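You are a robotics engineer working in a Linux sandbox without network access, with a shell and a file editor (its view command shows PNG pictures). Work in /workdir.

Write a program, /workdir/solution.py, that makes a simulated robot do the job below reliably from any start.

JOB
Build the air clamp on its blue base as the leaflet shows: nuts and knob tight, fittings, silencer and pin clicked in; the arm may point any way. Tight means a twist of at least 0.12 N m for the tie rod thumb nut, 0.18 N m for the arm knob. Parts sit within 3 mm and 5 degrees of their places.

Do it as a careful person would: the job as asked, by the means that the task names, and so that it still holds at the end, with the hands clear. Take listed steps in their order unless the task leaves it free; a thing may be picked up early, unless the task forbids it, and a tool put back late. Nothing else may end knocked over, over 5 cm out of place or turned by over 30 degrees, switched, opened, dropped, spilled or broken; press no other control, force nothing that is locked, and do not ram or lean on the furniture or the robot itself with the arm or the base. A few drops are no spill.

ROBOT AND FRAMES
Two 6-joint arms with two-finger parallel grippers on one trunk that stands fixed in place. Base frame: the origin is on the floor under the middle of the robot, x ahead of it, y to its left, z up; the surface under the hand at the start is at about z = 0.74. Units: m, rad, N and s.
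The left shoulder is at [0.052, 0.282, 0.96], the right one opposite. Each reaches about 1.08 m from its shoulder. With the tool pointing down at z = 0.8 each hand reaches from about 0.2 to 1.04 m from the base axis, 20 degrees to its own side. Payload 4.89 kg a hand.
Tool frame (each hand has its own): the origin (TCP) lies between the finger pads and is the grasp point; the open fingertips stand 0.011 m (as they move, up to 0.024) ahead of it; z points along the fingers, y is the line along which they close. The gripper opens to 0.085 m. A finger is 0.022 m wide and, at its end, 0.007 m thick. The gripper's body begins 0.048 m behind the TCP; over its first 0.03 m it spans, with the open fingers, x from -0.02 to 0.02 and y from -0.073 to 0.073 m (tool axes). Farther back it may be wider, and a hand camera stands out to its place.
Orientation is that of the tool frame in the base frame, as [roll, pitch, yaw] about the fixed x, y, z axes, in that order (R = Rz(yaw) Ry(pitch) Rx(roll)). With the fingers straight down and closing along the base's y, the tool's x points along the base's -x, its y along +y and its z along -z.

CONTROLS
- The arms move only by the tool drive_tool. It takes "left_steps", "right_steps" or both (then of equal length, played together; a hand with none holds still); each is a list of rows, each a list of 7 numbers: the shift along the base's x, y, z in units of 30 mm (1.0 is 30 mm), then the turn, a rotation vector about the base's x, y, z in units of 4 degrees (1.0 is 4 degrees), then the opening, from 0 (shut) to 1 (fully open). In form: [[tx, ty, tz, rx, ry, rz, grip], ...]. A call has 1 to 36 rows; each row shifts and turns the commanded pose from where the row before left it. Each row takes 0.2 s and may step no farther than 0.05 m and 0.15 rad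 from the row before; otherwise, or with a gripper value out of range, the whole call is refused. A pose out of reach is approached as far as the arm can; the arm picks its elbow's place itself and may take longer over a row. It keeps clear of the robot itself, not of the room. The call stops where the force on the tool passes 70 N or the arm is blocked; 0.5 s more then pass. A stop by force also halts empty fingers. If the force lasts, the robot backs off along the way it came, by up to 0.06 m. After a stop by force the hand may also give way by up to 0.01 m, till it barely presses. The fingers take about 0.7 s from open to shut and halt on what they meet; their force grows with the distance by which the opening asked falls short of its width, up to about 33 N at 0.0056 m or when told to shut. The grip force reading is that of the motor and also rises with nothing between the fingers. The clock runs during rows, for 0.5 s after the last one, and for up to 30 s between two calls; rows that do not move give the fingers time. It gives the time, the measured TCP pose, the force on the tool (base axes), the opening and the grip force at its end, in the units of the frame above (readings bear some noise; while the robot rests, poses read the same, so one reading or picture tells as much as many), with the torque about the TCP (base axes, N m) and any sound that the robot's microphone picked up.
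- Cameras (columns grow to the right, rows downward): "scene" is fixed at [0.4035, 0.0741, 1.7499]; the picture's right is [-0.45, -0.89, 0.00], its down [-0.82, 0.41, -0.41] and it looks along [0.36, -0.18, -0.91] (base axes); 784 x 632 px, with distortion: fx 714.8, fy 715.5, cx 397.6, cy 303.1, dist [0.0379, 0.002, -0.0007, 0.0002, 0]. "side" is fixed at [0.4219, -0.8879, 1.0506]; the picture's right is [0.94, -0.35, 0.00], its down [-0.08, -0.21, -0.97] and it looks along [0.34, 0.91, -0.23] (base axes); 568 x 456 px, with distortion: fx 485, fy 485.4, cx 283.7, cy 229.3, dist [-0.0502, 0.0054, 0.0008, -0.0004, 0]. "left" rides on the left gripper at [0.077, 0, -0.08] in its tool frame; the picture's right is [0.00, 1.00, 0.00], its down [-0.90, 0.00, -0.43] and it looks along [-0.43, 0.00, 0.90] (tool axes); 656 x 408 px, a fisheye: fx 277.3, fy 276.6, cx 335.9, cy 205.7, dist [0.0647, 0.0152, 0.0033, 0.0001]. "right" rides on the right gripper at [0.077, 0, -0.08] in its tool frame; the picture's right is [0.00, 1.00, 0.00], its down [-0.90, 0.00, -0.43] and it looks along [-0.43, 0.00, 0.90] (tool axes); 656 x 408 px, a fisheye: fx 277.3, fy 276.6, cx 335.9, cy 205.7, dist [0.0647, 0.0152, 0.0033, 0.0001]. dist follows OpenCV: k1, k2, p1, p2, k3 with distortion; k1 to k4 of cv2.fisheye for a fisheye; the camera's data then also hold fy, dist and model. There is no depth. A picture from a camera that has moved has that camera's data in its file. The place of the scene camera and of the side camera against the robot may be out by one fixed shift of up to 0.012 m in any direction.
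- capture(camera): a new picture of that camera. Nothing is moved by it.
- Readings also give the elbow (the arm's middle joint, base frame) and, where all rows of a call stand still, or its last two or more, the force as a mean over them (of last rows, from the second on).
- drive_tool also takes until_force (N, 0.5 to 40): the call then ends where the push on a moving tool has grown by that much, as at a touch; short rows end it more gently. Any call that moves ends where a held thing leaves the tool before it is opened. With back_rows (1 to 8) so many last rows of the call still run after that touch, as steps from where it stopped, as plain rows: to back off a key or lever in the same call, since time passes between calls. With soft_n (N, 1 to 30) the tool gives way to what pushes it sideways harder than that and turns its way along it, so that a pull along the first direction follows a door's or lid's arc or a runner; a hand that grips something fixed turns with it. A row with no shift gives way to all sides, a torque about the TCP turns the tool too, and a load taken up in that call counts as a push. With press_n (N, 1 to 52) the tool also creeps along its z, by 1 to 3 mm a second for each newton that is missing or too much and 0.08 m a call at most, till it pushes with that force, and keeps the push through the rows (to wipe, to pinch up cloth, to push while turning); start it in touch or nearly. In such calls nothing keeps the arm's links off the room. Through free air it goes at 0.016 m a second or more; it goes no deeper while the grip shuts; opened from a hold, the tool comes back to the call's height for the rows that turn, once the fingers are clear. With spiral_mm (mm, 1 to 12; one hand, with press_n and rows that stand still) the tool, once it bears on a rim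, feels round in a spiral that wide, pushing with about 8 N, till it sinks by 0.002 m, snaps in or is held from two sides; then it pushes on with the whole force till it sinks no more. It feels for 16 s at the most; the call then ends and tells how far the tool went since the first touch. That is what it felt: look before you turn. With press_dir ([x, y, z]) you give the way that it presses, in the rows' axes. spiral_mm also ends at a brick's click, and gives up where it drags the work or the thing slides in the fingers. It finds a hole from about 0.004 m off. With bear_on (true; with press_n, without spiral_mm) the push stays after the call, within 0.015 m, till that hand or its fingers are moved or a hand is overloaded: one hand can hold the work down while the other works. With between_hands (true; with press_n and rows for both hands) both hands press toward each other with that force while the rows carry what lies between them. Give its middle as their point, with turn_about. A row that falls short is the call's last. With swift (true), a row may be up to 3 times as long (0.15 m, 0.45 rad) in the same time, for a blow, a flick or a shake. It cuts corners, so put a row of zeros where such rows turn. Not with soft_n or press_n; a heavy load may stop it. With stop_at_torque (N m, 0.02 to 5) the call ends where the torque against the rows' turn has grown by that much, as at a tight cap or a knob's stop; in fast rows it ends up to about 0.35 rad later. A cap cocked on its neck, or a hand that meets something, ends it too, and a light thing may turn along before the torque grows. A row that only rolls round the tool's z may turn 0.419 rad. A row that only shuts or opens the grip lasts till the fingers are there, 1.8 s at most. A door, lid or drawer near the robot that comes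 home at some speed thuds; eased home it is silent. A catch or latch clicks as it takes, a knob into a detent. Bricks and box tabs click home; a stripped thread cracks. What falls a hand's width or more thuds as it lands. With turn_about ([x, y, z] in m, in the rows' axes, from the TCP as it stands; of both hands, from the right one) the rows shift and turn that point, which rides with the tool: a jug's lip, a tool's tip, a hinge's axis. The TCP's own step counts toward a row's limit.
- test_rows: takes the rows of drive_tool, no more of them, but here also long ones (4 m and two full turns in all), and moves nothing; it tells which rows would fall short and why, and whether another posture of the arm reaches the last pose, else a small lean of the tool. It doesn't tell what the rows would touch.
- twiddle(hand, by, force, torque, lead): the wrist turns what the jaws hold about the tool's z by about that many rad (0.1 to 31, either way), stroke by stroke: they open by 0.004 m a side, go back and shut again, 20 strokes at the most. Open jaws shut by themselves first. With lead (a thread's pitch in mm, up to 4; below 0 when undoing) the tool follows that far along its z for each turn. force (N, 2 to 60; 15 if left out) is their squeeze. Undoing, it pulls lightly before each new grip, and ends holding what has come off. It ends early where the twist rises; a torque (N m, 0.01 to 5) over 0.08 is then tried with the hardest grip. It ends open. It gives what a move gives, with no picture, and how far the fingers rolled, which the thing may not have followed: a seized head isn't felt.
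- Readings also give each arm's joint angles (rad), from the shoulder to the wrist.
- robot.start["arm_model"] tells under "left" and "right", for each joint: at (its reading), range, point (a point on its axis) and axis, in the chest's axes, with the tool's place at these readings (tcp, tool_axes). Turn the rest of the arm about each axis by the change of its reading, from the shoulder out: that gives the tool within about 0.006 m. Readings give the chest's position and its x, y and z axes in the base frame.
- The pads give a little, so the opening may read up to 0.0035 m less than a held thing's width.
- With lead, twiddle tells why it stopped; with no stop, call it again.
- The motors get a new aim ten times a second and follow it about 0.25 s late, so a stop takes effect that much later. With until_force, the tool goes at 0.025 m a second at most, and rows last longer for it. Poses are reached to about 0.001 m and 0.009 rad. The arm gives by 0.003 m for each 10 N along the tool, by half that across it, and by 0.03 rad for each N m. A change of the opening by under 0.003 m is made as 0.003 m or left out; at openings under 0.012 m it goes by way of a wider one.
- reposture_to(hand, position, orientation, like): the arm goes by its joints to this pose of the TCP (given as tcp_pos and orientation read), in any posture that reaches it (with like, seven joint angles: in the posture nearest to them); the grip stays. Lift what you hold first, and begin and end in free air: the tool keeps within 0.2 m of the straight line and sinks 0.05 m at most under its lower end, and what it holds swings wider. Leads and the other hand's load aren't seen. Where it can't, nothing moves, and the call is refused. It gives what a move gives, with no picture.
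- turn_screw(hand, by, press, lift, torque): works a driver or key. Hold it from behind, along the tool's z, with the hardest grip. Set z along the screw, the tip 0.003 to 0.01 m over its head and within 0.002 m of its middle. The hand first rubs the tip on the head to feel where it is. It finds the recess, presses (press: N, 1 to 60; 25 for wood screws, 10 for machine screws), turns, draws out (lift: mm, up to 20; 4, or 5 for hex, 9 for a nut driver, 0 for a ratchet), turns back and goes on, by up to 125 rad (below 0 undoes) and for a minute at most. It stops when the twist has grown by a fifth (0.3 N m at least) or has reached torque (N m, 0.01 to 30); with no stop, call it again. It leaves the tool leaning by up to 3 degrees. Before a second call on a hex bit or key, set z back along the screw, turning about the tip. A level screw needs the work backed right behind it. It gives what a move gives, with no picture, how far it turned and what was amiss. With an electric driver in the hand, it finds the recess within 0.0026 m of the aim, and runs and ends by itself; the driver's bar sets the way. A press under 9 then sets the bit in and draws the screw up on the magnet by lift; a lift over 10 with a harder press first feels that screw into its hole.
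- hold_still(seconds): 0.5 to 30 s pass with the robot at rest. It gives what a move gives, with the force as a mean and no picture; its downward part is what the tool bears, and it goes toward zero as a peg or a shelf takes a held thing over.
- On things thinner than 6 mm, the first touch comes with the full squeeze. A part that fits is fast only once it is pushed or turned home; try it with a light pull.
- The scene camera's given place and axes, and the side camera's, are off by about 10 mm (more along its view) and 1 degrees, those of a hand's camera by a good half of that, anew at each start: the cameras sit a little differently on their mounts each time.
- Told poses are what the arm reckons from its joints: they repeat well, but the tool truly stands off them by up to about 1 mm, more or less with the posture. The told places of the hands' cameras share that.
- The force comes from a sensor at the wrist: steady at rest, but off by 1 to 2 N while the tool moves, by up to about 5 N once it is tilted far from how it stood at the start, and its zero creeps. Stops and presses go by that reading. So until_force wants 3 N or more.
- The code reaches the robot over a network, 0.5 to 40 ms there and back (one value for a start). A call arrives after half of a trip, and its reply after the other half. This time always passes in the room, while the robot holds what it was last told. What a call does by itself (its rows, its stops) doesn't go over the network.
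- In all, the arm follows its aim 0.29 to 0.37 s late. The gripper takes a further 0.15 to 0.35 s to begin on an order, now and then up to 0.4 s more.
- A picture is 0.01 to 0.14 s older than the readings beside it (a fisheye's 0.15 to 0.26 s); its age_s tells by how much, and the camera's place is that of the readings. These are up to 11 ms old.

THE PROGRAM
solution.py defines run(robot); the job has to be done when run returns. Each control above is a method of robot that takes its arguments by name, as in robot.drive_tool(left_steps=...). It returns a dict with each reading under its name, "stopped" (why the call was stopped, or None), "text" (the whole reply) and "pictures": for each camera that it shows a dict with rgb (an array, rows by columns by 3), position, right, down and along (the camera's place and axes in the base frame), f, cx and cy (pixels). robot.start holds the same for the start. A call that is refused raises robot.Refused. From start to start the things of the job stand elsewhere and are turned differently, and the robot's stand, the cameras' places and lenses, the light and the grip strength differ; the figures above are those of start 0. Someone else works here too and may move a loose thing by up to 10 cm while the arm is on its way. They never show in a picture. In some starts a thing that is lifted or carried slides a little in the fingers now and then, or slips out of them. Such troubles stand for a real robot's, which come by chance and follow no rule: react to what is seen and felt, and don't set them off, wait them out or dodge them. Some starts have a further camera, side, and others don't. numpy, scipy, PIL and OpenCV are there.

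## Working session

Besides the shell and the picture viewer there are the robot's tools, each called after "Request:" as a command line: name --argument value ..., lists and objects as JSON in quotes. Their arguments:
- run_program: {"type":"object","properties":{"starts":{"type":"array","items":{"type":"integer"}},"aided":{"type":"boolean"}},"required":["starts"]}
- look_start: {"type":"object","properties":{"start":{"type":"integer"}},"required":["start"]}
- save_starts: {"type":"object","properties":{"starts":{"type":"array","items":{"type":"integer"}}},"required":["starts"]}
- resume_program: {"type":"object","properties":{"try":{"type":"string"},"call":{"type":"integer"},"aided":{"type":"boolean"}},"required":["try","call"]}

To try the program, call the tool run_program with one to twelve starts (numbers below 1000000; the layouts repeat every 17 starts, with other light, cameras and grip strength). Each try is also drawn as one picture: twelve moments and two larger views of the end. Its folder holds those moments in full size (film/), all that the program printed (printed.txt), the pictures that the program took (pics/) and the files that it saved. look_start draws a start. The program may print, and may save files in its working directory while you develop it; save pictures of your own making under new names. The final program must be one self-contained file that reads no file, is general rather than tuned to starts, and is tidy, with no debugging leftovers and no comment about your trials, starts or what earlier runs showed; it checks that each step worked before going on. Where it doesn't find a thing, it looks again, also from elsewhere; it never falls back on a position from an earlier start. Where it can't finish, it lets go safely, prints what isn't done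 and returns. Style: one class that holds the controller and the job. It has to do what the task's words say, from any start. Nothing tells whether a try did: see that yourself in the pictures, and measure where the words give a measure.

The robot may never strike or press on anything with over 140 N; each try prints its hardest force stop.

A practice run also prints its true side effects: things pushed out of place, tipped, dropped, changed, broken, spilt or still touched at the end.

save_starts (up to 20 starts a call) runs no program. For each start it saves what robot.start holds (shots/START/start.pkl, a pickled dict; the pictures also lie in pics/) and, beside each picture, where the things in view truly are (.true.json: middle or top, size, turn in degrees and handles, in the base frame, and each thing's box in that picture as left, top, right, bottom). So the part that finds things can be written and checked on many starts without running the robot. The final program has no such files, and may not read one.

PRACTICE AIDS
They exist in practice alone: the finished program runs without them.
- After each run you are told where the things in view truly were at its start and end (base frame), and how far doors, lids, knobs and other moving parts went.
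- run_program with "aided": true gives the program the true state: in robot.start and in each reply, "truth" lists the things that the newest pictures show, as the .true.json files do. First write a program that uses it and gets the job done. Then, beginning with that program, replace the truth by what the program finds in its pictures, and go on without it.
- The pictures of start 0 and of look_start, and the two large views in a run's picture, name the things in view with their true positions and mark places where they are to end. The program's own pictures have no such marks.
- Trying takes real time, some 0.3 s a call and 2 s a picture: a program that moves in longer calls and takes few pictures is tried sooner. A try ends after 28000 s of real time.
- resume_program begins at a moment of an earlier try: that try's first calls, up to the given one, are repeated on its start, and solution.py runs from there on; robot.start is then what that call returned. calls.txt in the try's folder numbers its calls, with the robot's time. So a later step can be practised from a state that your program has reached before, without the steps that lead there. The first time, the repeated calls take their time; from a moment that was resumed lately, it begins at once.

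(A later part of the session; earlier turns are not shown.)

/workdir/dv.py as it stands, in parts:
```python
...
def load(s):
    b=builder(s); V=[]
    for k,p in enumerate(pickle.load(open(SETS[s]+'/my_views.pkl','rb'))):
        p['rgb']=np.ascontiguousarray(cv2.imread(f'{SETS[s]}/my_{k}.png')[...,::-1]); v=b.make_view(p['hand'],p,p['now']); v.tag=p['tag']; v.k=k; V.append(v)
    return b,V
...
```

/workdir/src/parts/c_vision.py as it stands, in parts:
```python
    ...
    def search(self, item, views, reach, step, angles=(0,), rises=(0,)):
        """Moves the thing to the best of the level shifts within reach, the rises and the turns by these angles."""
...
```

Request:
run_program --starts '[1,2,3,4,5,6,7,8]' --aided true

```text
start 1: the program ran to its end; ended at 1277 s after 397 calls; force stops 0; side effects: none; picture: runs/032_start1/film.png
truly, at the start (base frame, m): cylinder gasket middle [0.815, 0.345, 0.755], turned -90.0 degrees; cylinder gasket middle [0.903, 0.345, 0.755], turned -90.0 degrees; buffer ring middle [0.744, 0.342, 0.744], turned 173.0 degrees; buffer ring middle [0.642, 0.314, 0.744], turned 91.0 degrees; cylinder barrel middle [0.973, 0.146, 0.765], turned -90.0 degrees; piston rod middle [0.71, 0.235, 0.8], turned 62.0 degrees; piston ring middle [0.96, 0.258, 0.744], turned 150.0 degrees; cylinder head middle [0.823, 0.221, 0.749], turned 53.0 degrees; rod bush middle [0.93, -0.118, 0.752], turned 53.0 degrees; rod wiper middle [0.798, -0.091, 0.744], turned 89.0 degrees; clamp arm middle [0.682, 0.107, 0.747], turned 24.0 degrees; tie rod thumb nut middle [0.748, -0.063, 0.751], turned 18.0 degrees; tie rod thumb nut middle [0.668, -0.357, 0.751], turned -120.0 degrees; tie rod thumb nut middle [0.912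, -0.2, 0.751], turned -14.0 degrees; tie rod thumb nut middle [0.706, -0.057, 0.751], turned 63.0 degrees; arm knob middle [0.655, -0.07, 0.749], turned -26.0 degrees
truly, at the end (base frame, m): cylinder gasket middle [0.851, 0.04, 0.767], turned 83.0 degrees; cylinder gasket middle [0.851, 0.04, 0.82], turned -97.0 degrees; buffer ring middle [0.851, 0.04, 0.8], turned 91.0 degrees; buffer ring middle [0.851, 0.04, 0.77], turned -2.0 degrees; cylinder barrel middle [0.85, 0.04, 0.794], turned -97.0 degrees; piston rod middle [0.851, 0.04, 0.834], turned -14.0 degrees; piston ring middle [0.851, 0.04, 0.792], turned 70.0 degrees; cylinder head middle [0.85, 0.039, 0.831], turned -97.0 degrees; rod bush middle [0.85, 0.04, 0.836], turned 49.0 degrees; rod wiper middle [0.85, 0.039, 0.852], turned 87.0 degrees; clamp arm middle [0.958, 0.047, 0.747], turned 8.0 degrees; tie rod thumb nut middle [0.865, 0.002, 0.851], turned 23.0 degrees; tie rod thumb nut middle [0.853, 0.073, 0.851], turned -55.0 degrees; tie rod thumb nut middle [0.922, 0.092, 0.747], turned -64.0 degrees; tie rod thumb nut middle [0.827, 0.007, 0.851], turned 98.0 degrees; arm knob middle [0.946, 0.047, 0.763], turned -17.0 degrees
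11 261 NOT SEATED nut
12 271 TROUBLE the nut slipped out of the fingers
12 303 NOT TIGHT nut
12 311 NOT SEATED nut
13 327 NOT TIGHT nut
13 335 NOT SEATED nut
14 368 NOT SEATED arm
15 383 NOT TIGHT knob
15 386 TROUBLE the right hand was held up on its way
15 388 TROUBLE no knob can be taken
15 390 TROUBLE no knob can be taken
15 392 TROUBLE no knob can be taken
15 394 TROUBLE no knob can be taken
Stopped, as no knob can be taken. Not done: knob, silencer, fitting, fitting, pin
calls 397 real 1716 cpu 73

start 2: the program ran to its end; ended at 1672 s after 428 calls; force stops 0; side effects: none; picture: runs/032_start2/film.png
truly, at the start (base frame, m): cylinder gasket middle [0.813, 0.197, 0.755], turned -97.0 degrees; cylinder gasket middle [0.906, 0.19, 0.755], turned -94.0 degrees; buffer ring middle [0.715, 0.246, 0.744], turned 103.0 degrees; buffer ring middle [0.736, 0.159, 0.744], turned 39.0 degrees; cylinder barrel middle [1.034, 0.213, 0.765], turned 141.0 degrees; piston rod middle [0.831, -0.005, 0.8], turned 101.0 degrees; piston ring middle [0.686, 0.022, 0.744], turned 178.0 degrees; cylinder head middle [0.65, 0.104, 0.749], turned -174.0 degrees; rod bush middle [0.691, -0.164, 0.752], turned 17.0 degrees; rod wiper middle [0.913, -0.246, 0.744], turned -149.0 degrees; clamp arm middle [0.752, -0.236, 0.747], turned -36.0 degrees; tie rod thumb nut middle [0.836, 0.111, 0.751], turned -7.0 degrees; tie rod thumb nut middle [0.657, -0.205, 0.751], turned -96.0 degrees; tie rod thumb nut middle [0.641, -0.477, 0.751], turned -160.0 degrees; tie rod thumb nut middle [0.907, -0.415, 0.751], turned -85.0 degrees; arm knob middle [0.643, -0.304, 0.749], turned 163.0 degrees
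truly, at the end (base frame, m): cylinder gasket middle [0.864, -0.111, 0.767], turned -90.0 degrees; cylinder gasket middle [0.864, -0.11, 0.82], turned -90.0 degrees; buffer ring middle [0.864, -0.111, 0.8], turned 64.0 degrees; buffer ring middle [0.864, -0.111, 0.77], turned 85.0 degrees; cylinder barrel middle [0.864, -0.111, 0.794], turned 89.0 degrees; piston rod middle [0.864, -0.111, 0.834], turned 93.0 degrees; piston ring middle [0.864, -0.111, 0.792], turned 152.0 degrees; cylinder head middle [0.864, -0.111, 0.831], turned -90.0 degrees; rod bush middle [0.864, -0.11, 0.836], turned 21.0 degrees; rod wiper middle [0.864, -0.11, 0.852], turned -143.0 degrees; clamp arm middle [0.859, -0.081, 0.875], turned 98.0 degrees; tie rod thumb nut middle [0.845, -0.074, 0.851], turned -72.0 degrees; tie rod thumb nut middle [0.883, -0.074, 0.851], turned -105.0 degrees; tie rod thumb nut middle [0.845, -0.146, 0.851], turned -148.0 degrees; tie rod thumb nut middle [0.883, -0.146, 0.851], turned -122.0 degrees; arm knob middle [0.863, -0.11, 0.891], turned 79.0 degrees
3 134 NOT SEATED piston rod
17 385 NO CLICK fitting
18 406 NO CLICK fitting
The air clamp is built.
calls 428 real 2438 cpu 90

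start 3: the program ran to its end; ended at 1763 s after 460 calls; force stops 0; side effects: none; picture: runs/032_start3/film.png
truly, at the start (base frame, m): cylinder gasket middle [0.815, 0.345, 0.755], turned -90.0 degrees; cylinder gasket middle [0.902, 0.34, 0.755], turned -92.0 degrees; buffer ring middle [0.69, 0.363, 0.744], turned -178.0 degrees; buffer ring middle [0.979, 0.41, 0.744], turned -80.0 degrees; cylinder barrel middle [0.943, 0.207, 0.765], turned -169.0 degrees; piston rod middle [0.698, -0.062, 0.8], turned 105.0 degrees; piston ring middle [0.674, 0.25, 0.744], turned 157.0 degrees; cylinder head middle [0.695, 0.137, 0.749], turned -85.0 degrees; rod bush middle [0.843, -0.12, 0.752], turned -52.0 degrees; rod wiper middle [0.657, -0.22, 0.744], turned -26.0 degrees; clamp arm middle [0.891, -0.266, 0.747], turned -147.0 degrees; tie rod thumb nut middle [0.627, -0.045, 0.751], turned -135.0 degrees; tie rod thumb nut middle [0.741, -0.358, 0.751], turned -100.0 degrees; tie rod thumb nut middle [0.703, 0.032, 0.751], turned -167.0 degrees; tie rod thumb nut middle [1.06, -0.235, 0.751], turned -107.0 degrees; arm knob middle [0.665, -0.283, 0.749], turned 58.0 degrees
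truly, at the end (base frame, m): cylinder gasket middle [0.861, 0.041, 0.82], turned -88.0 degrees; cylinder gasket middle [0.862, 0.041, 0.767], turned 92.0 degrees; buffer ring middle [0.862, 0.041, 0.77], turned 96.0 degrees; buffer ring middle [0.862, 0.041, 0.8], turned -130.0 degrees; cylinder barrel middle [0.861, 0.041, 0.794], turned 92.0 degrees; piston rod middle [0.862, 0.041, 0.834], turned 76.0 degrees; piston ring middle [0.862, 0.041, 0.792], turned 99.0 degrees; cylinder head middle [0.861, 0.042, 0.831], turned -87.0 degrees; rod bush middle [0.861, 0.041, 0.836], turned -9.0 degrees; rod wiper middle [0.861, 0.041, 0.852], turned 15.0 degrees; clamp arm middle [0.858, 0.012, 0.875], turned -98.0 degrees; tie rod thumb nut middle [0.844, 0.005, 0.851], turned -92.0 degrees; tie rod thumb nut middle [0.841, 0.076, 0.851], turned -99.0 degrees; tie rod thumb nut middle [0.882, 0.006, 0.851], turned 155.0 degrees; tie rod thumb nut middle [0.879, 0.078, 0.851], turned -64.0 degrees; arm knob middle [0.862, 0.041, 0.891], turned -2.0 degrees
12 253 TROUBLE the nut is not where it was
18 436 NO CLICK fitting
The air clamp is built.
calls 460 real 2389 cpu 91

start 4: the program ran to its end; ended at 1727 s after 475 calls; force stops 0; side effects: none; picture: runs/032_start4/film.png
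truly, at the start (base frame, m): cylinder gasket middle [0.815, 0.245, 0.755], turned -90.0 degrees; cylinder gasket middle [0.899, 0.24, 0.755], turned -89.0 degrees; buffer ring middle [0.616, -0.037, 0.744], turned -145.0 degrees; buffer ring middle [0.722, 0.078, 0.744], turned 156.0 degrees; cylinder barrel middle [0.965, 0.118, 0.765], turned 55.0 degrees; piston rod middle [0.648, 0.09, 0.8], turned 145.0 degrees; piston ring middle [0.794, 0.094, 0.744], turned -28.0 degrees; cylinder head middle [0.902, -0.213, 0.749], turned 117.0 degrees; rod bush middle [0.646, -0.152, 0.752], turned -82.0 degrees; rod wiper middle [0.801, -0.276, 0.744], turned -6.0 degrees; clamp arm middle [0.995, -0.095, 0.747], turned -115.0 degrees; tie rod thumb nut middle [0.622, -0.299, 0.751], turned -35.0 degrees; tie rod thumb nut middle [0.709, -0.085, 0.751], turned -121.0 degrees; tie rod thumb nut middle [0.84, -0.44, 0.751], turned -25.0 degrees; tie rod thumb nut middle [0.74, -0.049, 0.751], turned 168.0 degrees; arm knob middle [0.987, -0.249, 0.749], turned 145.0 degrees
truly, at the end (base frame, m): cylinder gasket middle [0.864, -0.061, 0.82], turned -90.0 degrees; cylinder gasket middle [0.865, -0.06, 0.767], turned -90.0 degrees; buffer ring middle [0.864, -0.061, 0.8], turned 167.0 degrees; buffer ring middle [0.864, -0.061, 0.77], turned 177.0 degrees; cylinder barrel middle [0.864, -0.061, 0.794], turned 90.0 degrees; piston rod middle [0.864, -0.061, 0.834], turned 99.0 degrees; piston ring middle [0.864, -0.061, 0.792], turned -79.0 degrees; cylinder head middle [0.864, -0.06, 0.831], turned 90.0 degrees; rod bush middle [0.864, -0.061, 0.836], turned -76.0 degrees; rod wiper middle [0.864, -0.061, 0.852], turned 78.0 degrees; clamp arm middle [0.859, -0.032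, 0.873], turned 99.0 degrees; tie rod thumb nut middle [0.845, -0.096, 0.851], turned -23.0 degrees; tie rod thumb nut middle [0.883, -0.096, 0.851], turned 175.0 degrees; tie rod thumb nut middle [0.883, -0.024, 0.851], turned -4.0 degrees; tie rod thumb nut middle [0.845, -0.024, 0.851], turned 101.0 degrees; arm knob middle [0.864, -0.06, 0.893], turned 67.0 degrees
8 197 TROUBLE the bush slipped out of the fingers
15 346 NOT TIGHT knob
16 396 NO CLICK silencer
16 406 NOT SEATED silencer
17 423 NO CLICK fitting
18 444 NO CLICK fitting
19 468 NO CLICK pin
The air clamp is built.
calls 475 real 2416 cpu 96

start 5: the program ran to its end; ended at 1305 s after 479 calls; force stops 0; side effects: none; picture: runs/032_start5/film.png
truly, at the start (base frame, m): cylinder gasket middle [0.815, 0.145, 0.755], turned -90.0 degrees; cylinder gasket middle [0.901, 0.144, 0.755], turned -90.0 degrees; buffer ring middle [0.637, 0.265, 0.744], turned -45.0 degrees; buffer ring middle [1.001, -0.083, 0.744], turned 1.0 degrees; cylinder barrel middle [1.043, 0.12, 0.765], turned -81.0 degrees; piston rod middle [0.704, 0.006, 0.8], turned -161.0 degrees; piston ring middle [0.847, 0.265, 0.744], turned 74.0 degrees; cylinder head middle [0.805, 0.014, 0.749], turned 82.0 degrees; rod bush middle [0.67, -0.574, 0.752], turned 142.0 degrees; rod wiper middle [0.676, -0.339, 0.744], turned 141.0 degrees; clamp arm middle [0.688, -0.207, 0.747], turned -122.0 degrees; tie rod thumb nut middle [0.662, -0.455, 0.751], turned -163.0 degrees; tie rod thumb nut middle [0.726, -0.297, 0.751], turned -19.0 degrees; tie rod thumb nut middle [1.01, -0.199, 0.751], turned 86.0 degrees; tie rod thumb nut middle [0.621, -0.424, 0.751], turned 20.0 degrees; arm knob middle [0.711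, -0.078, 0.749], turned 96.0 degrees
truly, at the end (base frame, m): cylinder gasket middle [0.864, -0.16, 0.767], turned -90.0 degrees; cylinder gasket middle [0.864, -0.16, 0.82], turned -90.0 degrees; buffer ring middle [0.864, -0.16, 0.77], turned -65.0 degrees; buffer ring middle [0.864, -0.161, 0.8], turned 15.0 degrees; cylinder barrel middle [0.864, -0.161, 0.794], turned -91.0 degrees; piston rod middle [0.864, -0.161, 0.834], turned -176.0 degrees; piston ring middle [0.864, -0.161, 0.792], turned 48.0 degrees; cylinder head middle [0.864, -0.161, 0.831], turned 90.0 degrees; rod bush middle [0.864, -0.161, 0.836], turned -173.0 degrees; rod wiper middle [0.864, -0.161, 0.852], turned 122.0 degrees; clamp arm middle [0.688, -0.207, 0.747], turned -122.0 degrees; tie rod thumb nut middle [0.633, -0.564, 0.747], turned 165.0 degrees; tie rod thumb nut middle [0.883, -0.196, 0.851], turned -74.0 degrees; tie rod thumb nut middle [1.01, -0.199, 0.751], turned 86.0 degrees; tie rod thumb nut middle [0.845, -0.196, 0.851], turned 46.0 degrees; arm knob middle [0.711, -0.078, 0.749], turned 96.0 degrees
0 78 TROUBLE the buffer ring slipped out of the fingers
9 240 TROUBLE the wiper slipped out of the fingers
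12 305 TROUBLE the nut slipped out of the fingers
12 347 TROUBLE the nut was not found again
12 390 TROUBLE the nut was not found again
12 433 TROUBLE the nut was not found again
12 476 TROUBLE the nut was not found again
Stopped, as the nut was not found again. Not done: nut, nut, arm, knob, silencer, fitting, fitting, pin
calls 479 real 1422 cpu 91

start 6: the program ran to its end; ended at 1606 s after 470 calls; force stops 0; side effects: none; picture: runs/032_start6/film.png
truly, at the start (base frame, m): cylinder gasket middle [0.818, 0.148, 0.755], turned -94.0 degrees; cylinder gasket middle [0.904, 0.143, 0.755], turned -88.0 degrees; buffer ring middle [0.875, -0.039, 0.744], turned 138.0 degrees; buffer ring middle [1.053, 0.207, 0.744], turned -170.0 degrees; cylinder barrel middle [0.761, -0.019, 0.765], turned 117.0 degrees; piston rod middle [0.804, -0.347, 0.8], turned 158.0 degrees; piston ring middle [0.831, 0.236, 0.744], turned 108.0 degrees; cylinder head middle [0.682, -0.192, 0.749], turned -117.0 degrees; rod bush middle [0.911, -0.381, 0.752], turned -118.0 degrees; rod wiper middle [0.618, -0.47, 0.744], turned 11.0 degrees; clamp arm middle [0.673, -0.306, 0.747], turned -96.0 degrees; tie rod thumb nut middle [1.028, -0.502, 0.751], turned 22.0 degrees; tie rod thumb nut middle [0.799, -0.51, 0.751], turned 22.0 degrees; tie rod thumb nut middle [0.803, -0.454, 0.751], turned 130.0 degrees; tie rod thumb nut middle [1.006, -0.441, 0.751], turned -10.0 degrees; arm knob middle [0.639, -0.419, 0.749], turned 45.0 degrees
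truly, at the end (base frame, m): cylinder gasket middle [0.864, -0.16, 0.767], turned -90.0 degrees; cylinder gasket middle [0.864, -0.16, 0.77], turned -90.0 degrees; buffer ring middle [0.864, -0.16, 0.77], turned -163.0 degrees; buffer ring middle [0.932, -0.106, 0.744], turned -14.0 degrees; cylinder barrel middle [0.71, -0.091, 0.767], turned 38.0 degrees; piston rod middle [0.701, -0.082, 0.755], turned -141.0 degrees; piston ring middle [0.727, -0.115, 0.758], turned 34.0 degrees; cylinder head middle [0.864, -0.16, 0.783], turned -90.0 degrees; rod bush middle [0.863, -0.157, 0.8], turned -103.0 degrees; rod wiper middle [0.858, -0.132, 0.803], turned 51.0 degrees; clamp arm middle [0.673, -0.306, 0.747], turned -95.0 degrees; tie rod thumb nut middle [0.845, -0.124, 0.851], turned -8.0 degrees; tie rod thumb nut middle [0.883, -0.196, 0.851], turned 5.0 degrees; tie rod thumb nut middle [0.845, -0.196, 0.851], turned 177.0 degrees; tie rod thumb nut middle [0.883, -0.124, 0.851], turned 19.0 degrees; arm knob middle [0.639, -0.419, 0.749], turned 45.0 degrees
5 200 NOT SEATED buffer ring
6 222 NOT SEATED gasket
7 243 NOT SEATED head
8 263 NOT SEATED bush
9 283 NOT SEATED wiper
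11 302 TROUBLE the nut is not where it was
14 387 TROUBLE the rod's square does not turn into line
14 407 TROUBLE the rod's square does not turn into line
14 427 TROUBLE the rod's square does not turn into line
14 447 TROUBLE the rod's square does not turn into line
14 467 TROUBLE the rod's square does not turn into line
Stopped, as the rod's square does not turn into line. Not done: arm, knob, silencer, fitting, fitting, pin
calls 470 real 1887 cpu 78

start 7: the program ran to its end; ended at 370 s after 162 calls; force stops 0; side effects: none; picture: runs/032_start7/film.png
truly, at the start (base frame, m): cylinder gasket middle [0.813, 0.347, 0.755], turned -94.0 degrees; cylinder gasket middle [0.903, 0.349, 0.755], turned -91.0 degrees; buffer ring middle [0.818, 0.259, 0.744], turned -100.0 degrees; buffer ring middle [0.676, 0.354, 0.744], turned 121.0 degrees; cylinder barrel middle [0.987, 0.292, 0.765], turned -81.0 degrees; piston rod middle [0.89, 0.434, 0.8], turned 91.0 degrees; piston ring middle [0.777, 0.17, 0.744], turned 176.0 degrees; cylinder head middle [0.736, 0.079, 0.749], turned 77.0 degrees; rod bush middle [0.65, -0.295, 0.752], turned 9.0 degrees; rod wiper middle [0.658, 0.055, 0.744], turned 30.0 degrees; clamp arm middle [0.746, -0.05, 0.747], turned 87.0 degrees; tie rod thumb nut middle [0.929, 0.183, 0.751], turned -24.0 degrees; tie rod thumb nut middle [0.625, -0.142, 0.751], turned 103.0 degrees; tie rod thumb nut middle [0.935, -0.202, 0.751], turned 113.0 degrees; tie rod thumb nut middle [0.88, -0.152, 0.751], turned 33.0 degrees; arm knob middle [0.866, -0.253, 0.749], turned 33.0 degrees
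truly, at the end (base frame, m): cylinder gasket middle [0.856, 0.147, 0.741], turned 163.0 degrees; cylinder gasket middle [0.903, 0.349, 0.755], turned -91.0 degrees; buffer ring middle [0.864, 0.04, 0.77], turned -176.0 degrees; buffer ring middle [0.676, 0.354, 0.744], turned 121.0 degrees; cylinder barrel middle [0.987, 0.292, 0.765], turned -81.0 degrees; piston rod middle [0.89, 0.434, 0.8], turned 91.0 degrees; piston ring middle [0.777, 0.17, 0.744], turned 176.0 degrees; cylinder head middle [0.736, 0.079, 0.749], turned 77.0 degrees; rod bush middle [0.65, -0.295, 0.752], turned 9.0 degrees; rod wiper middle [0.658, 0.055, 0.744], turned 30.0 degrees; clamp arm middle [0.746, -0.05, 0.747], turned 87.0 degrees; tie rod thumb nut middle [0.929, 0.183, 0.751], turned -24.0 degrees; tie rod thumb nut middle [0.625, -0.142, 0.751], turned 103.0 degrees; tie rod thumb nut middle [0.935, -0.202, 0.751], turned 113.0 degrees; tie rod thumb nut middle [0.88, -0.152, 0.751], turned 33.0 degrees; arm knob middle [0.866, -0.253, 0.749], turned 33.0 degrees
1 126 TROUBLE the gasket slipped out of the fingers
1 128 TROUBLE the left hand has no free way
1 141 TROUBLE the fingers missed the gasket
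1 146 TROUBLE the gasket is not where it was
1 159 TROUBLE the fingers missed the gasket
Stopped, as the fingers missed the gasket. Not done: gasket, barrel, piston rod, piston ring, buffer ring, gasket, head, bush, wiper, nut, nut, nut, nut, arm, knob, silencer, fitting, fitting, pin
calls 162 real 443 cpu 64

start 8: the program ran to its end; ended at 1428 s after 394 calls; force stops 0; side effects: none; picture: runs/032_start8/film.png
truly, at the start (base frame, m): cylinder gasket middle [0.818, 0.342, 0.755], turned -92.0 degrees; cylinder gasket middle [0.903, 0.345, 0.755], turned -90.0 degrees; buffer ring middle [0.754, 0.306, 0.744], turned -149.0 degrees; buffer ring middle [0.681, 0.334, 0.744], turned 150.0 degrees; cylinder barrel middle [0.933, 0.192, 0.765], turned 26.0 degrees; piston rod middle [0.721, 0.485, 0.8], turned 15.0 degrees; piston ring middle [0.797, 0.493, 0.744], turned 37.0 degrees; cylinder head middle [0.781, 0.185, 0.749], turned -165.0 degrees; rod bush middle [0.857, -0.348, 0.752], turned -58.0 degrees; rod wiper middle [0.798, -0.156, 0.744], turned 39.0 degrees; clamp arm middle [0.678, 0.182, 0.747], turned -63.0 degrees; tie rod thumb nut middle [0.874, -0.289, 0.751], turned -89.0 degrees; tie rod thumb nut middle [0.942, -0.068, 0.751], turned -91.0 degrees; tie rod thumb nut middle [0.978, -0.285, 0.751], turned -165.0 degrees; tie rod thumb nut middle [0.767, -0.217, 0.751], turned -17.0 degrees; arm knob middle [0.762, -0.436, 0.749], turned -136.0 degrees
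truly, at the end (base frame, m): cylinder gasket middle [0.859, 0.041, 0.767], turned 93.0 degrees; cylinder gasket middle [0.858, 0.041, 0.82], turned -87.0 degrees; buffer ring middle [0.858, 0.041, 0.77], turned 140.0 degrees; buffer ring middle [0.859, 0.041, 0.8], turned 141.0 degrees; cylinder barrel middle [0.859, 0.041, 0.794], turned 93.0 degrees; piston rod middle [0.859, 0.041, 0.834], turned -10.0 degrees; piston ring middle [0.859, 0.041, 0.792], turned 12.0 degrees; cylinder head middle [0.858, 0.041, 0.831], turned 93.0 degrees; rod bush middle [0.859, 0.041, 0.836], turned -28.0 degrees; rod wiper middle [0.859, 0.041, 0.852], turned 37.0 degrees; clamp arm middle [0.678, 0.182, 0.747], turned -63.0 degrees; tie rod thumb nut middle [0.88, 0.006, 0.851], turned -56.0 degrees; tie rod thumb nut middle [0.876, 0.078, 0.851], turned -53.0 degrees; tie rod thumb nut middle [0.838, 0.076, 0.851], turned -178.0 degrees; tie rod thumb nut middle [0.842, 0.004, 0.851], turned -7.0 degrees; arm knob middle [0.762, -0.436, 0.749], turned -136.0 degrees
3 167 NOT SEATED piston rod
10 257 TROUBLE the nut is not where it was
14 359 TROUBLE no arm can be taken
14 367 TROUBLE no arm can be taken
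14 375 TROUBLE no arm can be taken
14 383 TROUBLE no arm can be taken
14 391 TROUBLE no arm can be taken
Stopped, as no arm can be taken. Not done: arm, knob, silencer, fitting, fitting, pin
calls 394 real 1686 cpu 75
```

```bash
cd /workdir; awk 'NR%6==2' /tmp/ps.log | head -14; cat > lg.sh <<'EOF'
# usage: lg.sh run from to [filter-out regex]
awk -F'[][ ]' -v a=$2 -v b=$3 '$2>=a && $2<=b' runs/$1/log.txt | grep -v "] aim\|${4:-zzzz}" | sed -e "s/'hold': namespace([^)]*), //; s/ r[0-9]*\]/]/; s/  */ /g; s/'cost': (\([0-9.]\{3\}\)[0-9]*)/\1/" | cut -c1-${W:-170}
EOF
chmod +x lg.sh; grep -h "LOST" runs/032_*/log.txt | cut -c1-250; ./lg.sh 032_start1 228 330 "truth-est\|slide\|confirm\|gripped"
```

```text
  RSS %CPU CMD
18:37:47
  RSS %CPU CMD
18:39:47
  RSS %CPU CMD
[271 890s r1217] LOST nut [ 0.672 -0.348  0.83 ] [([0.865, 0.002, 0.851], 23.0, 0), ([0.668, -0.356, 0.751], -112.0, 0), ([0.912, -0.2, 0.751], -14.0, 0), ([0.827, 0.006, 0.851], 98.0, 0)]
[253 816s r984] LOST nut [ 0.741 -0.358  0.74 ] [([0.845, 0.004, 0.851], -95.0, 0), ([0.66, -0.341, 0.751], -94.0, 0), ([0.883, 0.004, 0.851], 152.0, 0), ([1.06, -0.235, 0.751], -107.0, 0)]
[197 428s r516] LOST bush [ 0.649 -0.151  0.832] [([0.644, -0.152, 0.752], -95.0, 0)]
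[78 185s r295] LOST buffer ring [0.654 0.234 0.88 ] [([0.642, 0.257, 0.744], -96.0, 0), ([1.001, -0.083, 0.744], 1.0, 0)]
[240 541s r619] LOST wiper [ 0.681 -0.335  0.857] [([0.65, -0.353, 0.744], 106.0, 180)]
[305 957s r1134] LOST nut [ 0.662 -0.455  0.903] [([0.632, -0.567, 0.748], 166.0, 88), ([0.883, -0.196, 0.851], -74.0, 0), ([1.01, -0.199, 0.751], 86.0, 0), ([0.845, -0.196, 0.851], 46.0, 0)]
[302 810s r929] LOST nut [ 0.8   -0.509  0.74 ] [([1.028, -0.502, 0.751], 22.0, 0), ([0.854, -0.499, 0.751], 21.0, 0), ([0.845, -0.196, 0.851], 176.0, 0), ([1.006, -0.441, 0.751], -10.0, 0)]
[126 290s r375] LOST gasket [0.855 0.09  0.869] [([0.848, 0.133, 0.748], 149.0, 8), ([0.903, 0.349, 0.755], -91.0, 0)]
[146 334s r415] LOST gasket [0.846 0.134 0.754] [([0.859, 0.152, 0.741], 151.0, 0), ([0.903, 0.349, 0.755], -91.0, 0)]
[257 554s r622] LOST nut [ 0.874 -0.29   0.74 ] [([0.954, -0.269, 0.751], -98.0, 0), ([0.942, -0.068, 0.751], -91.0, 0), ([0.978, -0.285, 0.751], -165.0, 0), ([0.767, -0.217, 0.751], -17.0, 0)]
[234 500s] touch nut [ 0.048 -0.416 -0.098] [0.0, -0.1, 0.2] 0
[235 565s] twiddle 19.20 1.70 None
[236 628s] twiddle 34.91 4.40 None
[237 661s] CALL twiddle the twist at the wrist rose to the torque asked for None
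[237 661s] twiddle 38.07 4.70 the twist at the wrist rose to the torque asked for
[239 663s] seated nut -1.00 1.18
[239 663s] === STEP 11 nut MB 346
[239 663s] plan nut [ 0.748 -0.063 0.74 ] {2.9, 'hand': 'left', 'take': ([ 0.746, -0.062, 0.776, -30. , 5. ]), 'put': ([ 0.881, 0.005, 0.882, -30. , 5. ]), 'short': 0}
[250 679s] touch nut [ 0.016 -0.208 -0.2 ] [-0.4, -0.3, -0.2] 0
[251 745s] twiddle 18.15 1.80 None
[252 808s] twiddle 30.72 4.30 None
[253 854s] CALL twiddle the twist at the wrist rose to the torque asked for None
[253 854s] twiddle 36.25 4.30 the twist at the wrist rose to the torque asked for
[255 856s] seated nut -1.00 0.59
[257 862s] seated nut 1.00 0.05
[259 866s] seated nut 7.00 0.06
[261 872s] seated nut -4.00 0.22
[261 872s] NOT SEATED nut
[261 872s] === STEP 12 nut MB 346
[261 872s] relay nut {0.3, 'hand': 'right', 'take': ([ 0.668, -0.357, 0.775, 0. , 0. ]), 'put': None, 'short': 0}
[270 890s] CALL drive_tool stopped in row 6 (right hand): the held thing left the tool; the commanded pose is now the measured one None
[271 890s] LOST nut [ 0.672 -0.348 0.83 ] [([0.865, 0.002, 0.851], 23.0, 0), ([0.668, -0.356, 0.751], -112.0, 0), ([0.912, -0.2, 0.751], -14.0, 0), ([0.827, 0.006, 0.851]
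[271 890s] TROUBLE the nut slipped out of the fingers
[279 906s] find nut [2.65, 0.63, 0.36, 0.25, 0.18, -0.19, -0.23]
[279 906s] found again nut [ 0.672 -0.348 0.83 ] [ 0.668 -0.356 0.74 ]
[279 906s] relay nut {0.0, 'hand': 'right', 'take': ([ 0.912, -0.199, 0.775, 0. , 0. ]), 'put': None, 'short': 0}
[290 924s] plan nut [ 0.8 -0.1 0.74] {0.9, 'hand': 'left', 'take': ([ 0.8 , -0.1 , 0.775, -30. , 0. ]), 'put': ([ 0.883, 0.076, 0.881, 30. , 0. ]), 'short': 0}
[302 953s] touch nut [ 0.483 0.455 -2.899] [-0.2, 1.3, -0.7] 0
[303 974s] CALL twiddle the grip shut on nothing None
[303 974s] twiddle 3.49 1.90 the grip shut on nothing
[303 974s] NOT TIGHT nut
[305 976s] seated nut 19.00 -0.32
[307 978s] seated nut 12.00 0.01
[309 982s] seated nut 21.00 0.11
[311 988s] seated nut 49.00 0.11
[311 988s] NOT SEATED nut
[311 988s] === STEP 13 nut MB 346
[311 988s] plan nut [ 0.668 -0.356 0.74 ] {5.4, 'hand': 'right', 'take': ([ 0.665, -0.356, 0.776, 0. , 7. ]), 'put': ([ 0.842, 0.075, 0.882, 15. , 7. ]), 'short': 0}
[323 1015s] touch nut [-0.38 -0.402 6.2 ] [0.1, -0.8, 0.1] 0
[324 1020s] CALL drive_tool stopped in row 8 (right hand): it sank and bears again, or is held from two sides; the commanded pose is now the measure None
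[324 1020s] press 4 {'spiral_mm': 2} 0.30 None stopped in row 8 (right hand): it sank and bears again, or is held from two sides; the commanded pose is now the measured o
[325 1021s] spiral nut [ 1.555 0.607 -5.997] [0.3, 0.0, -0.1]
[326 1085s] twiddle 18.15 -9.10 None
[327 1117s] CALL twiddle the grip shut on nothing None
[327 1117s] twiddle 18.17 -9.60 the grip shut on nothing
[327 1117s] NOT TIGHT nut
[329 1118s] seated nut 26.00 -0.04
```

```bash
cd /workdir; tail -30 /tmp/ps.log | grep load | awk 'NR%6==1'; for s in 1 3 8; do echo == $s; grep "plan nut\|twiddle" runs/032_start$s/log.txt | grep -v CALL | sed -e "s/.*'hand': '\(.\).*'put': (\([^)]*\)).*/PLAN \1 \2/; s/.*twiddle/tw/; s/the twist.*//;s/None//" | tr -s ' ' | tr '\n' ' ' | sed 's/PLAN/\nPLAN/g' | head -6; python - <<EOF
import pickle,glob
last=None
for f in sorted(glob.glob('runs/032_start$s/my_*.pkl'),key=lambda f:int(f.split('_')[-1][:-4])):
    p=pickle.load(open(f,'rb'))
    if 9<=p['done']<=14:
        t=[(t['centre'][:2],t['yaw']) for t in p['truth'] or [] if t['name']=='cylinder head']
        if t and t!=last: print(f.split('_')[-1],p['done'],t,end='; '); last=t
print()
EOF
done; W=200 ./lg.sh 032_start4 336 410 "truth-est\|slide\|confirm\|gripped"
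```

```text
== 1

PLAN l [ 0.845, 0.004, 0.881, 30. , 0. ] tw 19.20 1.70  tw 34.91 4.40  tw 38.07 4.70  
PLAN l [ 0.881, 0.005, 0.882, -30. , 5. ] tw 18.15 1.80  tw 30.72 4.30  tw 36.25 4.30  
PLAN l [ 0.883, 0.076, 0.881, 30. , 0. ] tw 3.49 1.90 the grip shut on nothing 
PLAN r [ 0.842, 0.075, 0.882, 15. , 7. ] tw 18.15 -9.10  tw 18.17 -9.60 the grip shut on nothing tw 2.62 2.80 the grip shut on nothing 211.pkl 9 [([0.864, 0.039], -90.0)]; 255.pkl 11 [([0.85, 0.039], -97.0)]; 350.pkl 14 [([0.85, 0.04], -97.0)]; 
== 3

PLAN l [ 0.845, 0.004, 0.881, 30. , 0. ] tw 19.20 3.20  tw 34.91 4.90  tw 37.40 5.40  
PLAN l [ 0.881, 0.005, 0.882, -30. , 5. ] tw 18.15 2.70  tw 33.86 3.70  tw 38.07 3.60  
PLAN l [ 0.883, 0.076, 0.881, 30. , 0. ] tw 19.20 2.80  tw 34.91 4.80  tw 38.08 5.80  
PLAN r [ 0.842, 0.075, 0.882, 15. , 7. ] tw 13.88 0.90  tw 30.63 1.80  tw 36.18 1.40  tw 18.33 1.60  tw 34.03 2.30  tw 38.64 3.50  201.pkl 9 [([0.864, 0.04], -90.0)]; 249.pkl 11 [([0.864, 0.04], -89.0)]; 306.pkl 13 [([0.861, 0.042], -87.0)]; 
== 8

PLAN r [ 0.845, 0.003, 0.881, 30. , 0. ] 
PLAN r [ 0.845, 0.003, 0.881, 30. , 0. ] tw 18.50 2.40  tw 34.21 5.00  tw 37.75 5.40  
PLAN r [ 0.881, 0. , 0.882, 60. , 7. ] tw 19.02 -0.30  tw 34.73 0.80  tw 37.21 1.00  
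PLAN l [ 0.883, 0.075, 0.881, 30. , 0. ] tw 19.20 3.30  tw 34.91 5.70  tw 37.39 6.20  
PLAN r [0.842, 0.075, 0.882, 0. , 7. ] tw 10.56 0.30  tw 27.31 1.50  tw 36.02 2.00  242.pkl 9 [([0.864, 0.04], 90.0)]; 281.pkl 10 [([0.864, 0.039], 90.0)]; 297.pkl 11 [([0.863, 0.039], 90.0)]; 348.pkl 13 [([0.858, 0.041], 93.0)]; 
[341 1296s] touch knob [ 0.002 -0.138 0.499] [1.5, -0.8, 1.1] 0
[345 1372s] twiddle 18.33 -0.70 None
[346 1426s] CALL twiddle the grip shut on nothing None
[346 1426s] twiddle 26.36 -6.40 the grip shut on nothing
[346 1426s] NOT TIGHT knob
[356 1449s] arm (1.7488200837980208, (1.0)) 101.00
[357 1449s] seated knob 0.00 1.56
[357 1449s] === STEP 16 silencer MB 345
[357 1449s] plan silencer [ 0.724 -0.39 0.761] {1.2, 'hand': 'right', 'take': ([ 0.72 , -0.389, 0.799, -15. , 18. ]), 'put': ([ 0.809, -0.06 , 0.796, 0. , 18. ]), 'short': 0}
[368 1475s] touch silencer [-0.45 0.169 8.074] [1.1, -0.8, 0.5] 0
[369 1491s] CALL drive_tool stopped in row 8 (right hand): it sank and bears again, or is held from two sides; the commanded pose is now the measure None
[369 1491s] press 4 {'spiral_mm': 2} 0.90 None stopped in row 8 (right hand): it sank and bears again, or is held from two sides; the commanded pose is now the measured one 0], [-0.0001, 0.0, 1.0]]sto
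[370 1492s] spiral silencer [0.796 1.513 6.608] [1.3, -1.2, -0.2]
[371 1493s] touch silencer [0.896 1.513 6.508] [2.2, -1.0, 0.1] 0
[372 1501s] CALL drive_tool stopped in row 8 (right hand): it sank and bears again, or is held from two sides; the commanded pose is now the measure None
[372 1501s] press 4 {'spiral_mm': 4} 0.80 None stopped in row 8 (right hand): it sank and bears again, or is held from two sides; the commanded pose is now the measured one 0], [-0.0001, 0.0, 1.0]]sto
[373 1502s] spiral silencer [ 0.687 -1.447 6.527] [1.6, 0.4, 0.1]
[374 1503s] touch silencer [ 0.687 -1.447 6.427] [1.6, 0.1, 0.6] 0
[378 1507s] touch silencer [ 0.319 -0.257 6.2 ] [1.7, -0.7, 0.0] 0
[379 1521s] CALL drive_tool stopped in row 8 (right hand): it sank and bears again, or is held from two sides; the commanded pose is now the measure None
[379 1521s] press 4 {'spiral_mm': 2} 0.80 None stopped in row 8 (right hand): it sank and bears again, or is held from two sides; the commanded pose is now the measured one 0], [-0.0001, 0.0, 1.0]]sto
[380 1522s] spiral silencer [3.688 1.431 4.728] [1.2, -1.2, -0.1]
[381 1523s] touch silencer [3.733 1.408 4.511] [2.3, -0.9, 0.4] 0
[382 1532s] CALL drive_tool stopped in row 8 (right hand): it sank and bears again, or is held from two sides; the commanded pose is now the measure None
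[382 1532s] press 4 {'spiral_mm': 4} -0.40 None stopped in row 8 (right hand): it sank and bears again, or is held from two sides; the commanded pose is now the measured one 01], [0.0, 0.0001, 1.0]]st
[383 1532s] spiral silencer [ 6.41 -0.42 2.819] [1.6, 0.3, 0.0]
[384 1534s] touch silencer [ 6.811 -0.511 2.519] [2.4, -0.1, -0.3] 0
[388 1538s] touch silencer [ 0.05 -0.115 4.774] [1.0, -0.8, 0.7] 0
[389 1555s] press 4 {'spiral_mm': 2} 3.90 None None first touch: [0.0008, -0.0001, -0.0046]chest position: [-0.0, -0.0001, 0.9599]chest axes: [[1.0, 0.0, 0.0001], [0.0, 1.0, 0.0], [-0.0001, 0.0, 1.0]]
[390 1556s] spiral silencer [ 0.065 -0.714 0.285] [1.7, -0.1, 0.7]
[391 1558s] press 20 {} 19.40 None None out the tool's z of: [2.618, -3.316]chest position: [-0.0003, -0.0001, 0.9599]chest axes: [[1.0, 0.0, 0.0005], [0.0, 1.0, 0.0], [-0.0005, 0.0, 1.0]]
[393 1561s] press 26 {} 18.40 None None bout the tool's z of: [2.618, -3.316]chest position: [-0.0006, 0.0001, 0.9601]chest axes: [[1.0, 0.0, 0.0008], [0.0, 1.0, 0.0], [-0.0008, 0.0, 1.0]]
[395 1565s] press 32 {} 15.60 None None about the tool's z of: [2.618, -3.316]chest position: [-0.0007, 0.0001, 0.9601]chest axes: [[1.0, 0.0, 0.001], [0.0, 1.0, 0.0], [-0.001, 0.0, 1.0]]
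[396 1566s] NO CLICK silencer
[400 1571s] seated silencer 8.00 1.10
[400 1571s] route -0.00
[402 1575s] seated silencer 11.00 0.77
[404 1579s] seated silencer 1.00 0.17
[406 1585s] seated silencer -4.00 0.49
[406 1585s] NOT SEATED silencer
[406 1585s] === STEP 17 fitting MB 345
[406 1585s] plan fitting [ 0.724 -0.31 0.761] {1.0, 'hand': 'right', 'take': ([ 0.72 , -0.31 , 0.799, 0. , 14. ]), 'put': ([ 0.809, -0.026, 0.796, 0. , 14. ]), 'short': 0}
```

```bash
cd /workdir; F='s/None stopped in row 8.*//; s/None None.*chest pos.*//; s/None.*chest pos.*//'; W=130 ./lg.sh 032_start4 407 470 "CALL.*sank\|gripped\|plan" | sed -e "$F"; echo; W=130 ./lg.sh 032_start2 345 430 "CALL.*sank\|gripped\|plan\|seated" | sed -e "$F"
```

```text
[408 1596s] confirm fitting 1.92 [-0.185 -0.454 -0. ] 0.00
[412 1601s] truth-est None
[412 1601s] slide fitting -0.49 1.06
[415 1608s] truth-est None
[415 1608s] slide fitting -0.49 0.14
[417 1611s] touch fitting [0.311 0.235 0.3 ] [1.3, -0.8, 0.7] 0
[418 1613s] press 20 {} 17.10 
[420 1617s] press 26 {} 16.30 
[422 1620s] press 32 {} 16.30 
[423 1621s] NO CLICK fitting
[427 1626s] truth-est None
[427 1626s] seated fitting 0.00 1.40
[427 1626s] === STEP 18 fitting MB 345
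[429 1633s] confirm fitting 1.74 [ 0.012 -0.158 0. ] 0.00
[433 1638s] truth-est None
[433 1638s] slide fitting -0.48 1.05
[436 1645s] truth-est None
[436 1645s] slide fitting -0.48 0.21
[438 1648s] touch fitting [ 0.199 -0.27 0.387] [1.2, -0.6, 0.8] 0
[439 1650s] press 20 {} 17.20 
[441 1653s] press 26 {} 15.50 
[443 1656s] press 32 {} 14.00 
[444 1658s] NO CLICK fitting
[448 1663s] truth-est None
[448 1663s] seated fitting 0.00 1.38
[448 1663s] === STEP 19 pin MB 345
[450 1667s] confirm pin 2.27 [ 0.191 0.105 -0. ] -0.00
[454 1672s] truth-est None
[454 1672s] slide pin 0 0.35
[457 1681s] truth-est None
[457 1681s] slide pin 0 0.00
[459 1684s] touch pin [0.517 0.406 5.695] [1.2, -0.9, -0.6] 0
[460 1702s] press 4 {'spiral_mm': 2} 3.50 
[461 1702s] spiral pin [0.251 0.51 2.689] [0.9, -0.6, 2.4]
[462 1704s] touch pin [0.308 1.018 0.992] [1.0, -0.8, -0.6] 0
[463 1706s] press 20 {} 19.30 
[465 1710s] press 26 {} 14.10 
[467 1713s] press 32 {} 12.90 
[468 1714s] NO CLICK pin

[348 1524s] arm (1.712351689989309, (-1.5)) 98.50
[349 1524s] truth-est (([-0.541, 1.174, -1.199]), 79.0, 0)
[349 1524s] === STEP 16 silencer MB 329
[351 1534s] confirm silencer 2.45 [0.776 0.778 0. ] -0.17
[355 1539s] truth-est None
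[355 1539s] slide silencer -0.59 1.07
[358 1547s] truth-est None
[358 1547s] slide silencer -0.59 0.42
[360 1549s] touch silencer [ 0.906 -0.068 0.413] [0.6, 0.5, 0.3] 0
[361 1552s] CALL drive_tool snap
[361 1552s] press 20 {} 20.10 snap 
[366 1558s] truth-est None
[366 1558s] === STEP 17 fitting MB 329
[368 1567s] confirm fitting 1.84 [-0.291 0.755 0. ] 0.00
[372 1572s] truth-est None
[372 1572s] slide fitting 0 0.43
[375 1580s] truth-est None
[375 1580s] slide fitting 0 0.17
[377 1583s] touch fitting [0.409 0.047 7.6 ] [0.0, 0.7, -0.7] 0
[378 1588s] press 4 {'spiral_mm': 2} 0.90 
[379 1589s] spiral fitting [-0.679 -0.14 1.948] [0.3, 1.4, 0.3]
[380 1591s] press 20 {} 18.10 
[382 1594s] press 26 {} 18.30 
[384 1598s] press 32 {} 16.10 
[385 1599s] NO CLICK fitting
[389 1604s] truth-est None
[389 1604s] === STEP 18 fitting MB 329
[391 1610s] confirm fitting 1.96 [-0.085 0.933 0. ] 0.00
[395 1615s] truth-est None
[395 1615s] slide fitting 0 0.60
[398 1621s] truth-est None
[398 1621s] slide fitting 0 0.10
[400 1624s] touch fitting [-0.118 0.173 0.207] [0.1, 0.4, 0.8] 0
[401 1626s] press 20 {} 17.60 
[403 1630s] press 26 {} 17.80 
[405 1633s] press 32 {} 16.20 
[406 1634s] NO CLICK fitting
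[410 1640s] truth-est None
[410 1640s] === STEP 19 pin MB 329
[412 1643s] confirm pin 2.84 [-0.132 0.076 -0. ] -0.00
[416 1648s] truth-est None
[416 1648s] slide pin 0 0.61
[419 1655s] truth-est None
[419 1655s] slide pin 0 0.05
[421 1658s] touch pin [-0.366 0.212 -0.3 ] [-0.8, 0.4, 1.3] 0
[422 1661s] CALL drive_tool snap
[422 1661s] press 20 {} 18.40 snap 
[427 1666s] truth-est None
```

```bash
cd /workdir; for s in 2 4; do ls runs/032_start$s/my_*.png | sed 's/.*my_//;s/.png//' | sort -n | tail -22 | tr '\n' ' '; echo; done; tail -3 /tmp/ps.log; grep load /tmp/ps.log | head -40 | awk 'NR%5==2'
```

```text
327 330 344 346 348 349 351 355 358 366 368 372 375 389 391 395 398 410 412 416 419 427 
359 363 366 376 386 400 402 404 406 408 412 415 427 429 433 436 448 450 454 457 472 474 
 5000  0.0 bash /dev/fd/3
Terminated                 sleep 20
19:20:52
```

```bash
cd /workdir; python - <<'EOF'
import re,glob
for f in sorted(glob.glob('runs/032_*/log.txt')):
    L=open(f).read().split('\n'); out=[]
    for i,l in enumerate(L[:-1]):
        m=re.search(r'slide ([a-z ]+) (-?[\d.]+) (-?[\d.]+)',l)
        if m:
            t=re.search(r'\(\[(.*?)\]\), (\S+), (\d+)',L[i-1]); e=[float(x) for x in t.group(1).split(',')] if t else None
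            if abs(float(m.group(2)))>1.5 or (e and (max(map(abs,e))>1.6 or int(t.group(3))>2)): out.append(f"{l.split()[0]} {m.group(1)} {m.group(2)} w{m.group(3)} true {[round(x,1) for x in e] if e else None} tilt {t and t.group(3)}")
    print(f[5:15],out)
EOF
W=150 ./lg.sh 032_start6 104 182 "gripped\|confirm\|slide"| grep -v "truth-est None"
```

```text
032_start1 ['[138 piston ring -3.36 w1.98 true [-0.8, 0.7, 3.3] tilt 0', '[166 gasket 2.13 w2.57 true [-0.4, 0.1, -3.9] tilt 1']
032_start2 ['[176 gasket 6.63 w2.53 true [0.5, 0.4, -6.9] tilt 0', '[237 nut -1.67 w1.74 true [0.4, -0.1, -0.5] tilt 1', '[316 arm 3.40 w1.19 true [0.7, 0.2, -3.1] tilt 0']
032_start3 []
032_start4 ['[93 gasket 4.59 w1.54 true [0.5, -0.2, -6.5] tilt 3', '[104 barrel 1.15 w0.84 true [-1.8, 1.3, -0.0] tilt 0']
032_start5 ['[112 gasket 3.07 w1.54 true [-0.4, -0.1, -3.2] tilt 2', '[254 wiper -0.11 w2.01 true [-0.5, 0.4, -0.0] tilt 180', '[257 wiper 0.01 w2.21 true [-0.9, 0.8, 0.1] tilt 180']
032_start6 ['[155 piston rod 2.31 w2.05 true [-1.5, -1.4, 0.2] tilt 1']
032_start7 []
032_start8 ['[111 buffer ring 0.23 w0.66 true [0.3, 1.9, -0.2] tilt 0', '[141 barrel -1.66 w1.66 true [0.2, 0.9, -0.2] tilt 1', '[153 piston rod 0.96 w2.35 true [-2.2, -0.1, -0.0] tilt 0', '[156 piston rod 0.29 w2.23 true [-1.9, 0.6, -0.2] tilt 0', '[201 gasket 1.67 w2.88 true [-0.6, 0.6, 0.0] tilt 0', '[218 head -0.16 w0.15 true [0.4, 2.0, -0.8] tilt 0']
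[107 244s] truth-est (([-1.09 , -0.833, 0. ]), 139.0, 0)
[110 252s] truth-est (([-0.755, -0.798, 0.1 ]), -162.0, 0)
[112 255s] touch buffer ring [0.624 0.272 4.1 ] [-0.7, -0.3, -1.0] 0
[113 259s] CALL drive_tool stopped in row 8 (right hand): it sank and bears again, or is held from two sides; the commanded pose is now the measure No
[113 259s] press 4 {'spiral_mm': 2} 1.90 None stopped in row 8 (right hand): it sank and bears again, or is held from two sides; the commanded pose is
[114 260s] spiral buffer ring [-0.327 0.067 0.701] [1.3, 0.1, 0.0]
[117 263s] truth-est (([-0.532, -0.326, -0. ]), -161.0, 0)
[117 263s] seated buffer ring 1.00 3.10
[117 263s] === STEP 1 gasket MB 338
[117 263s] plan gasket [0.818 0.148 0.754] {2.9, 'hand': 'right', 'take': ([ 0.818, 0.148, 0.771, 85.747, 18. ]), 'put': ([ 0.865, -0.16 , 0.783, 90.0
[123 274s] truth-est (([-0.315, -0.27 , 0. ]), -94.0, 0)
[126 282s] truth-est (([-0.252, -1.21 , -0.5 ]), -90.0, 0)
[128 286s] touch gasket [-0.08 0.284 42.5 ] [1.1, -0.5, -0.4] 43.22
[131 288s] truth-est (([-0.532, -0.326, -0. ]), -90.0, 0)
[131 288s] seated gasket -2.00 3.12
[131 288s] === STEP 2 barrel MB 338
[131 288s] plan barrel [ 0.762 -0.019 0.74 ] {0.0, 'hand': 'right', 'take': ([ 0.776, -0.047, 0.795, 27.271, 0. ]), 'put': ([ 0.865, -0.191, 0.824, 0.
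[137 299s] truth-est (([-0.845, -0.621, 0. ]), 118.0, 0)
[140 306s] truth-est (([-0.766, -0.048, 0.401]), 91.0, 0)
[142 311s] touch barrel [ 0.546 -0.677 -0.5 ] [-1.3, -0.6, 0.8] 0
[146 317s] truth-est (([-0.532, -0.326, -0. ]), 91.0, 0)
[146 317s] seated barrel 0.00 1.47
[146 317s] === STEP 3 piston rod MB 338
[146 317s] plan piston rod [ 0.805 -0.347 0.74 ] {0.0, 'hand': 'right', 'take': ([ 0.805, -0.347, 0.832, 0. , 0. ]), 'put': ([ 0.865, -0.16 , 0.866, 1
[152 325s] truth-est (([-1.513, -0.289, -0.001]), 158.0, 0)
[155 332s] truth-est (([-1.471, -1.395, 0.198]), 173.0, 1)
[157 338s] touch piston rod [ 1.139 -0.13 -2.602] [0.1, 0.2, 0.5] 0
[160 341s] truth-est (([-0.532, -0.326, -0. ]), 173.0, 0)
[160 341s] seated piston rod -2.00 1.02
[160 341s] === STEP 4 piston ring MB 338
[160 341s] plan piston ring [0.832 0.236 0.74 ] {3.1, 'hand': 'right', 'take': ([ 0.83 , 0.235, 0.766, 45. , 26. ]), 'put': ([ 0.862, -0.16 , 0.814, 1
[166 353s] truth-est (([-1.039, -1.085, 0.001]), 108.0, 0)
[169 361s] truth-est (([-0.372, -0.397, 0.187]), 78.0, 0)
[171 366s] touch piston ring [-0.456 0.093 42.494] [2.8, -0.7, -0.2] 42.01
[174 370s] truth-est (([-0.532, -0.326, -0. ]), 74.0, 0)
[174 370s] seated piston ring -1.00 2.96
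[174 370s] === STEP 5 buffer ring MB 338
[174 370s] plan buffer ring [1.054 0.208 0.74 ] {3.6, 'hand': 'left', 'take': ([ 1.049, 0.214, 0.766, -45. , 38. ]), 'put': ([ 0.859, -0.154, 0.822, -
[181 387s] truth-est (([ 1.218, -0.682, -0. ]), -171.0, 0)
```

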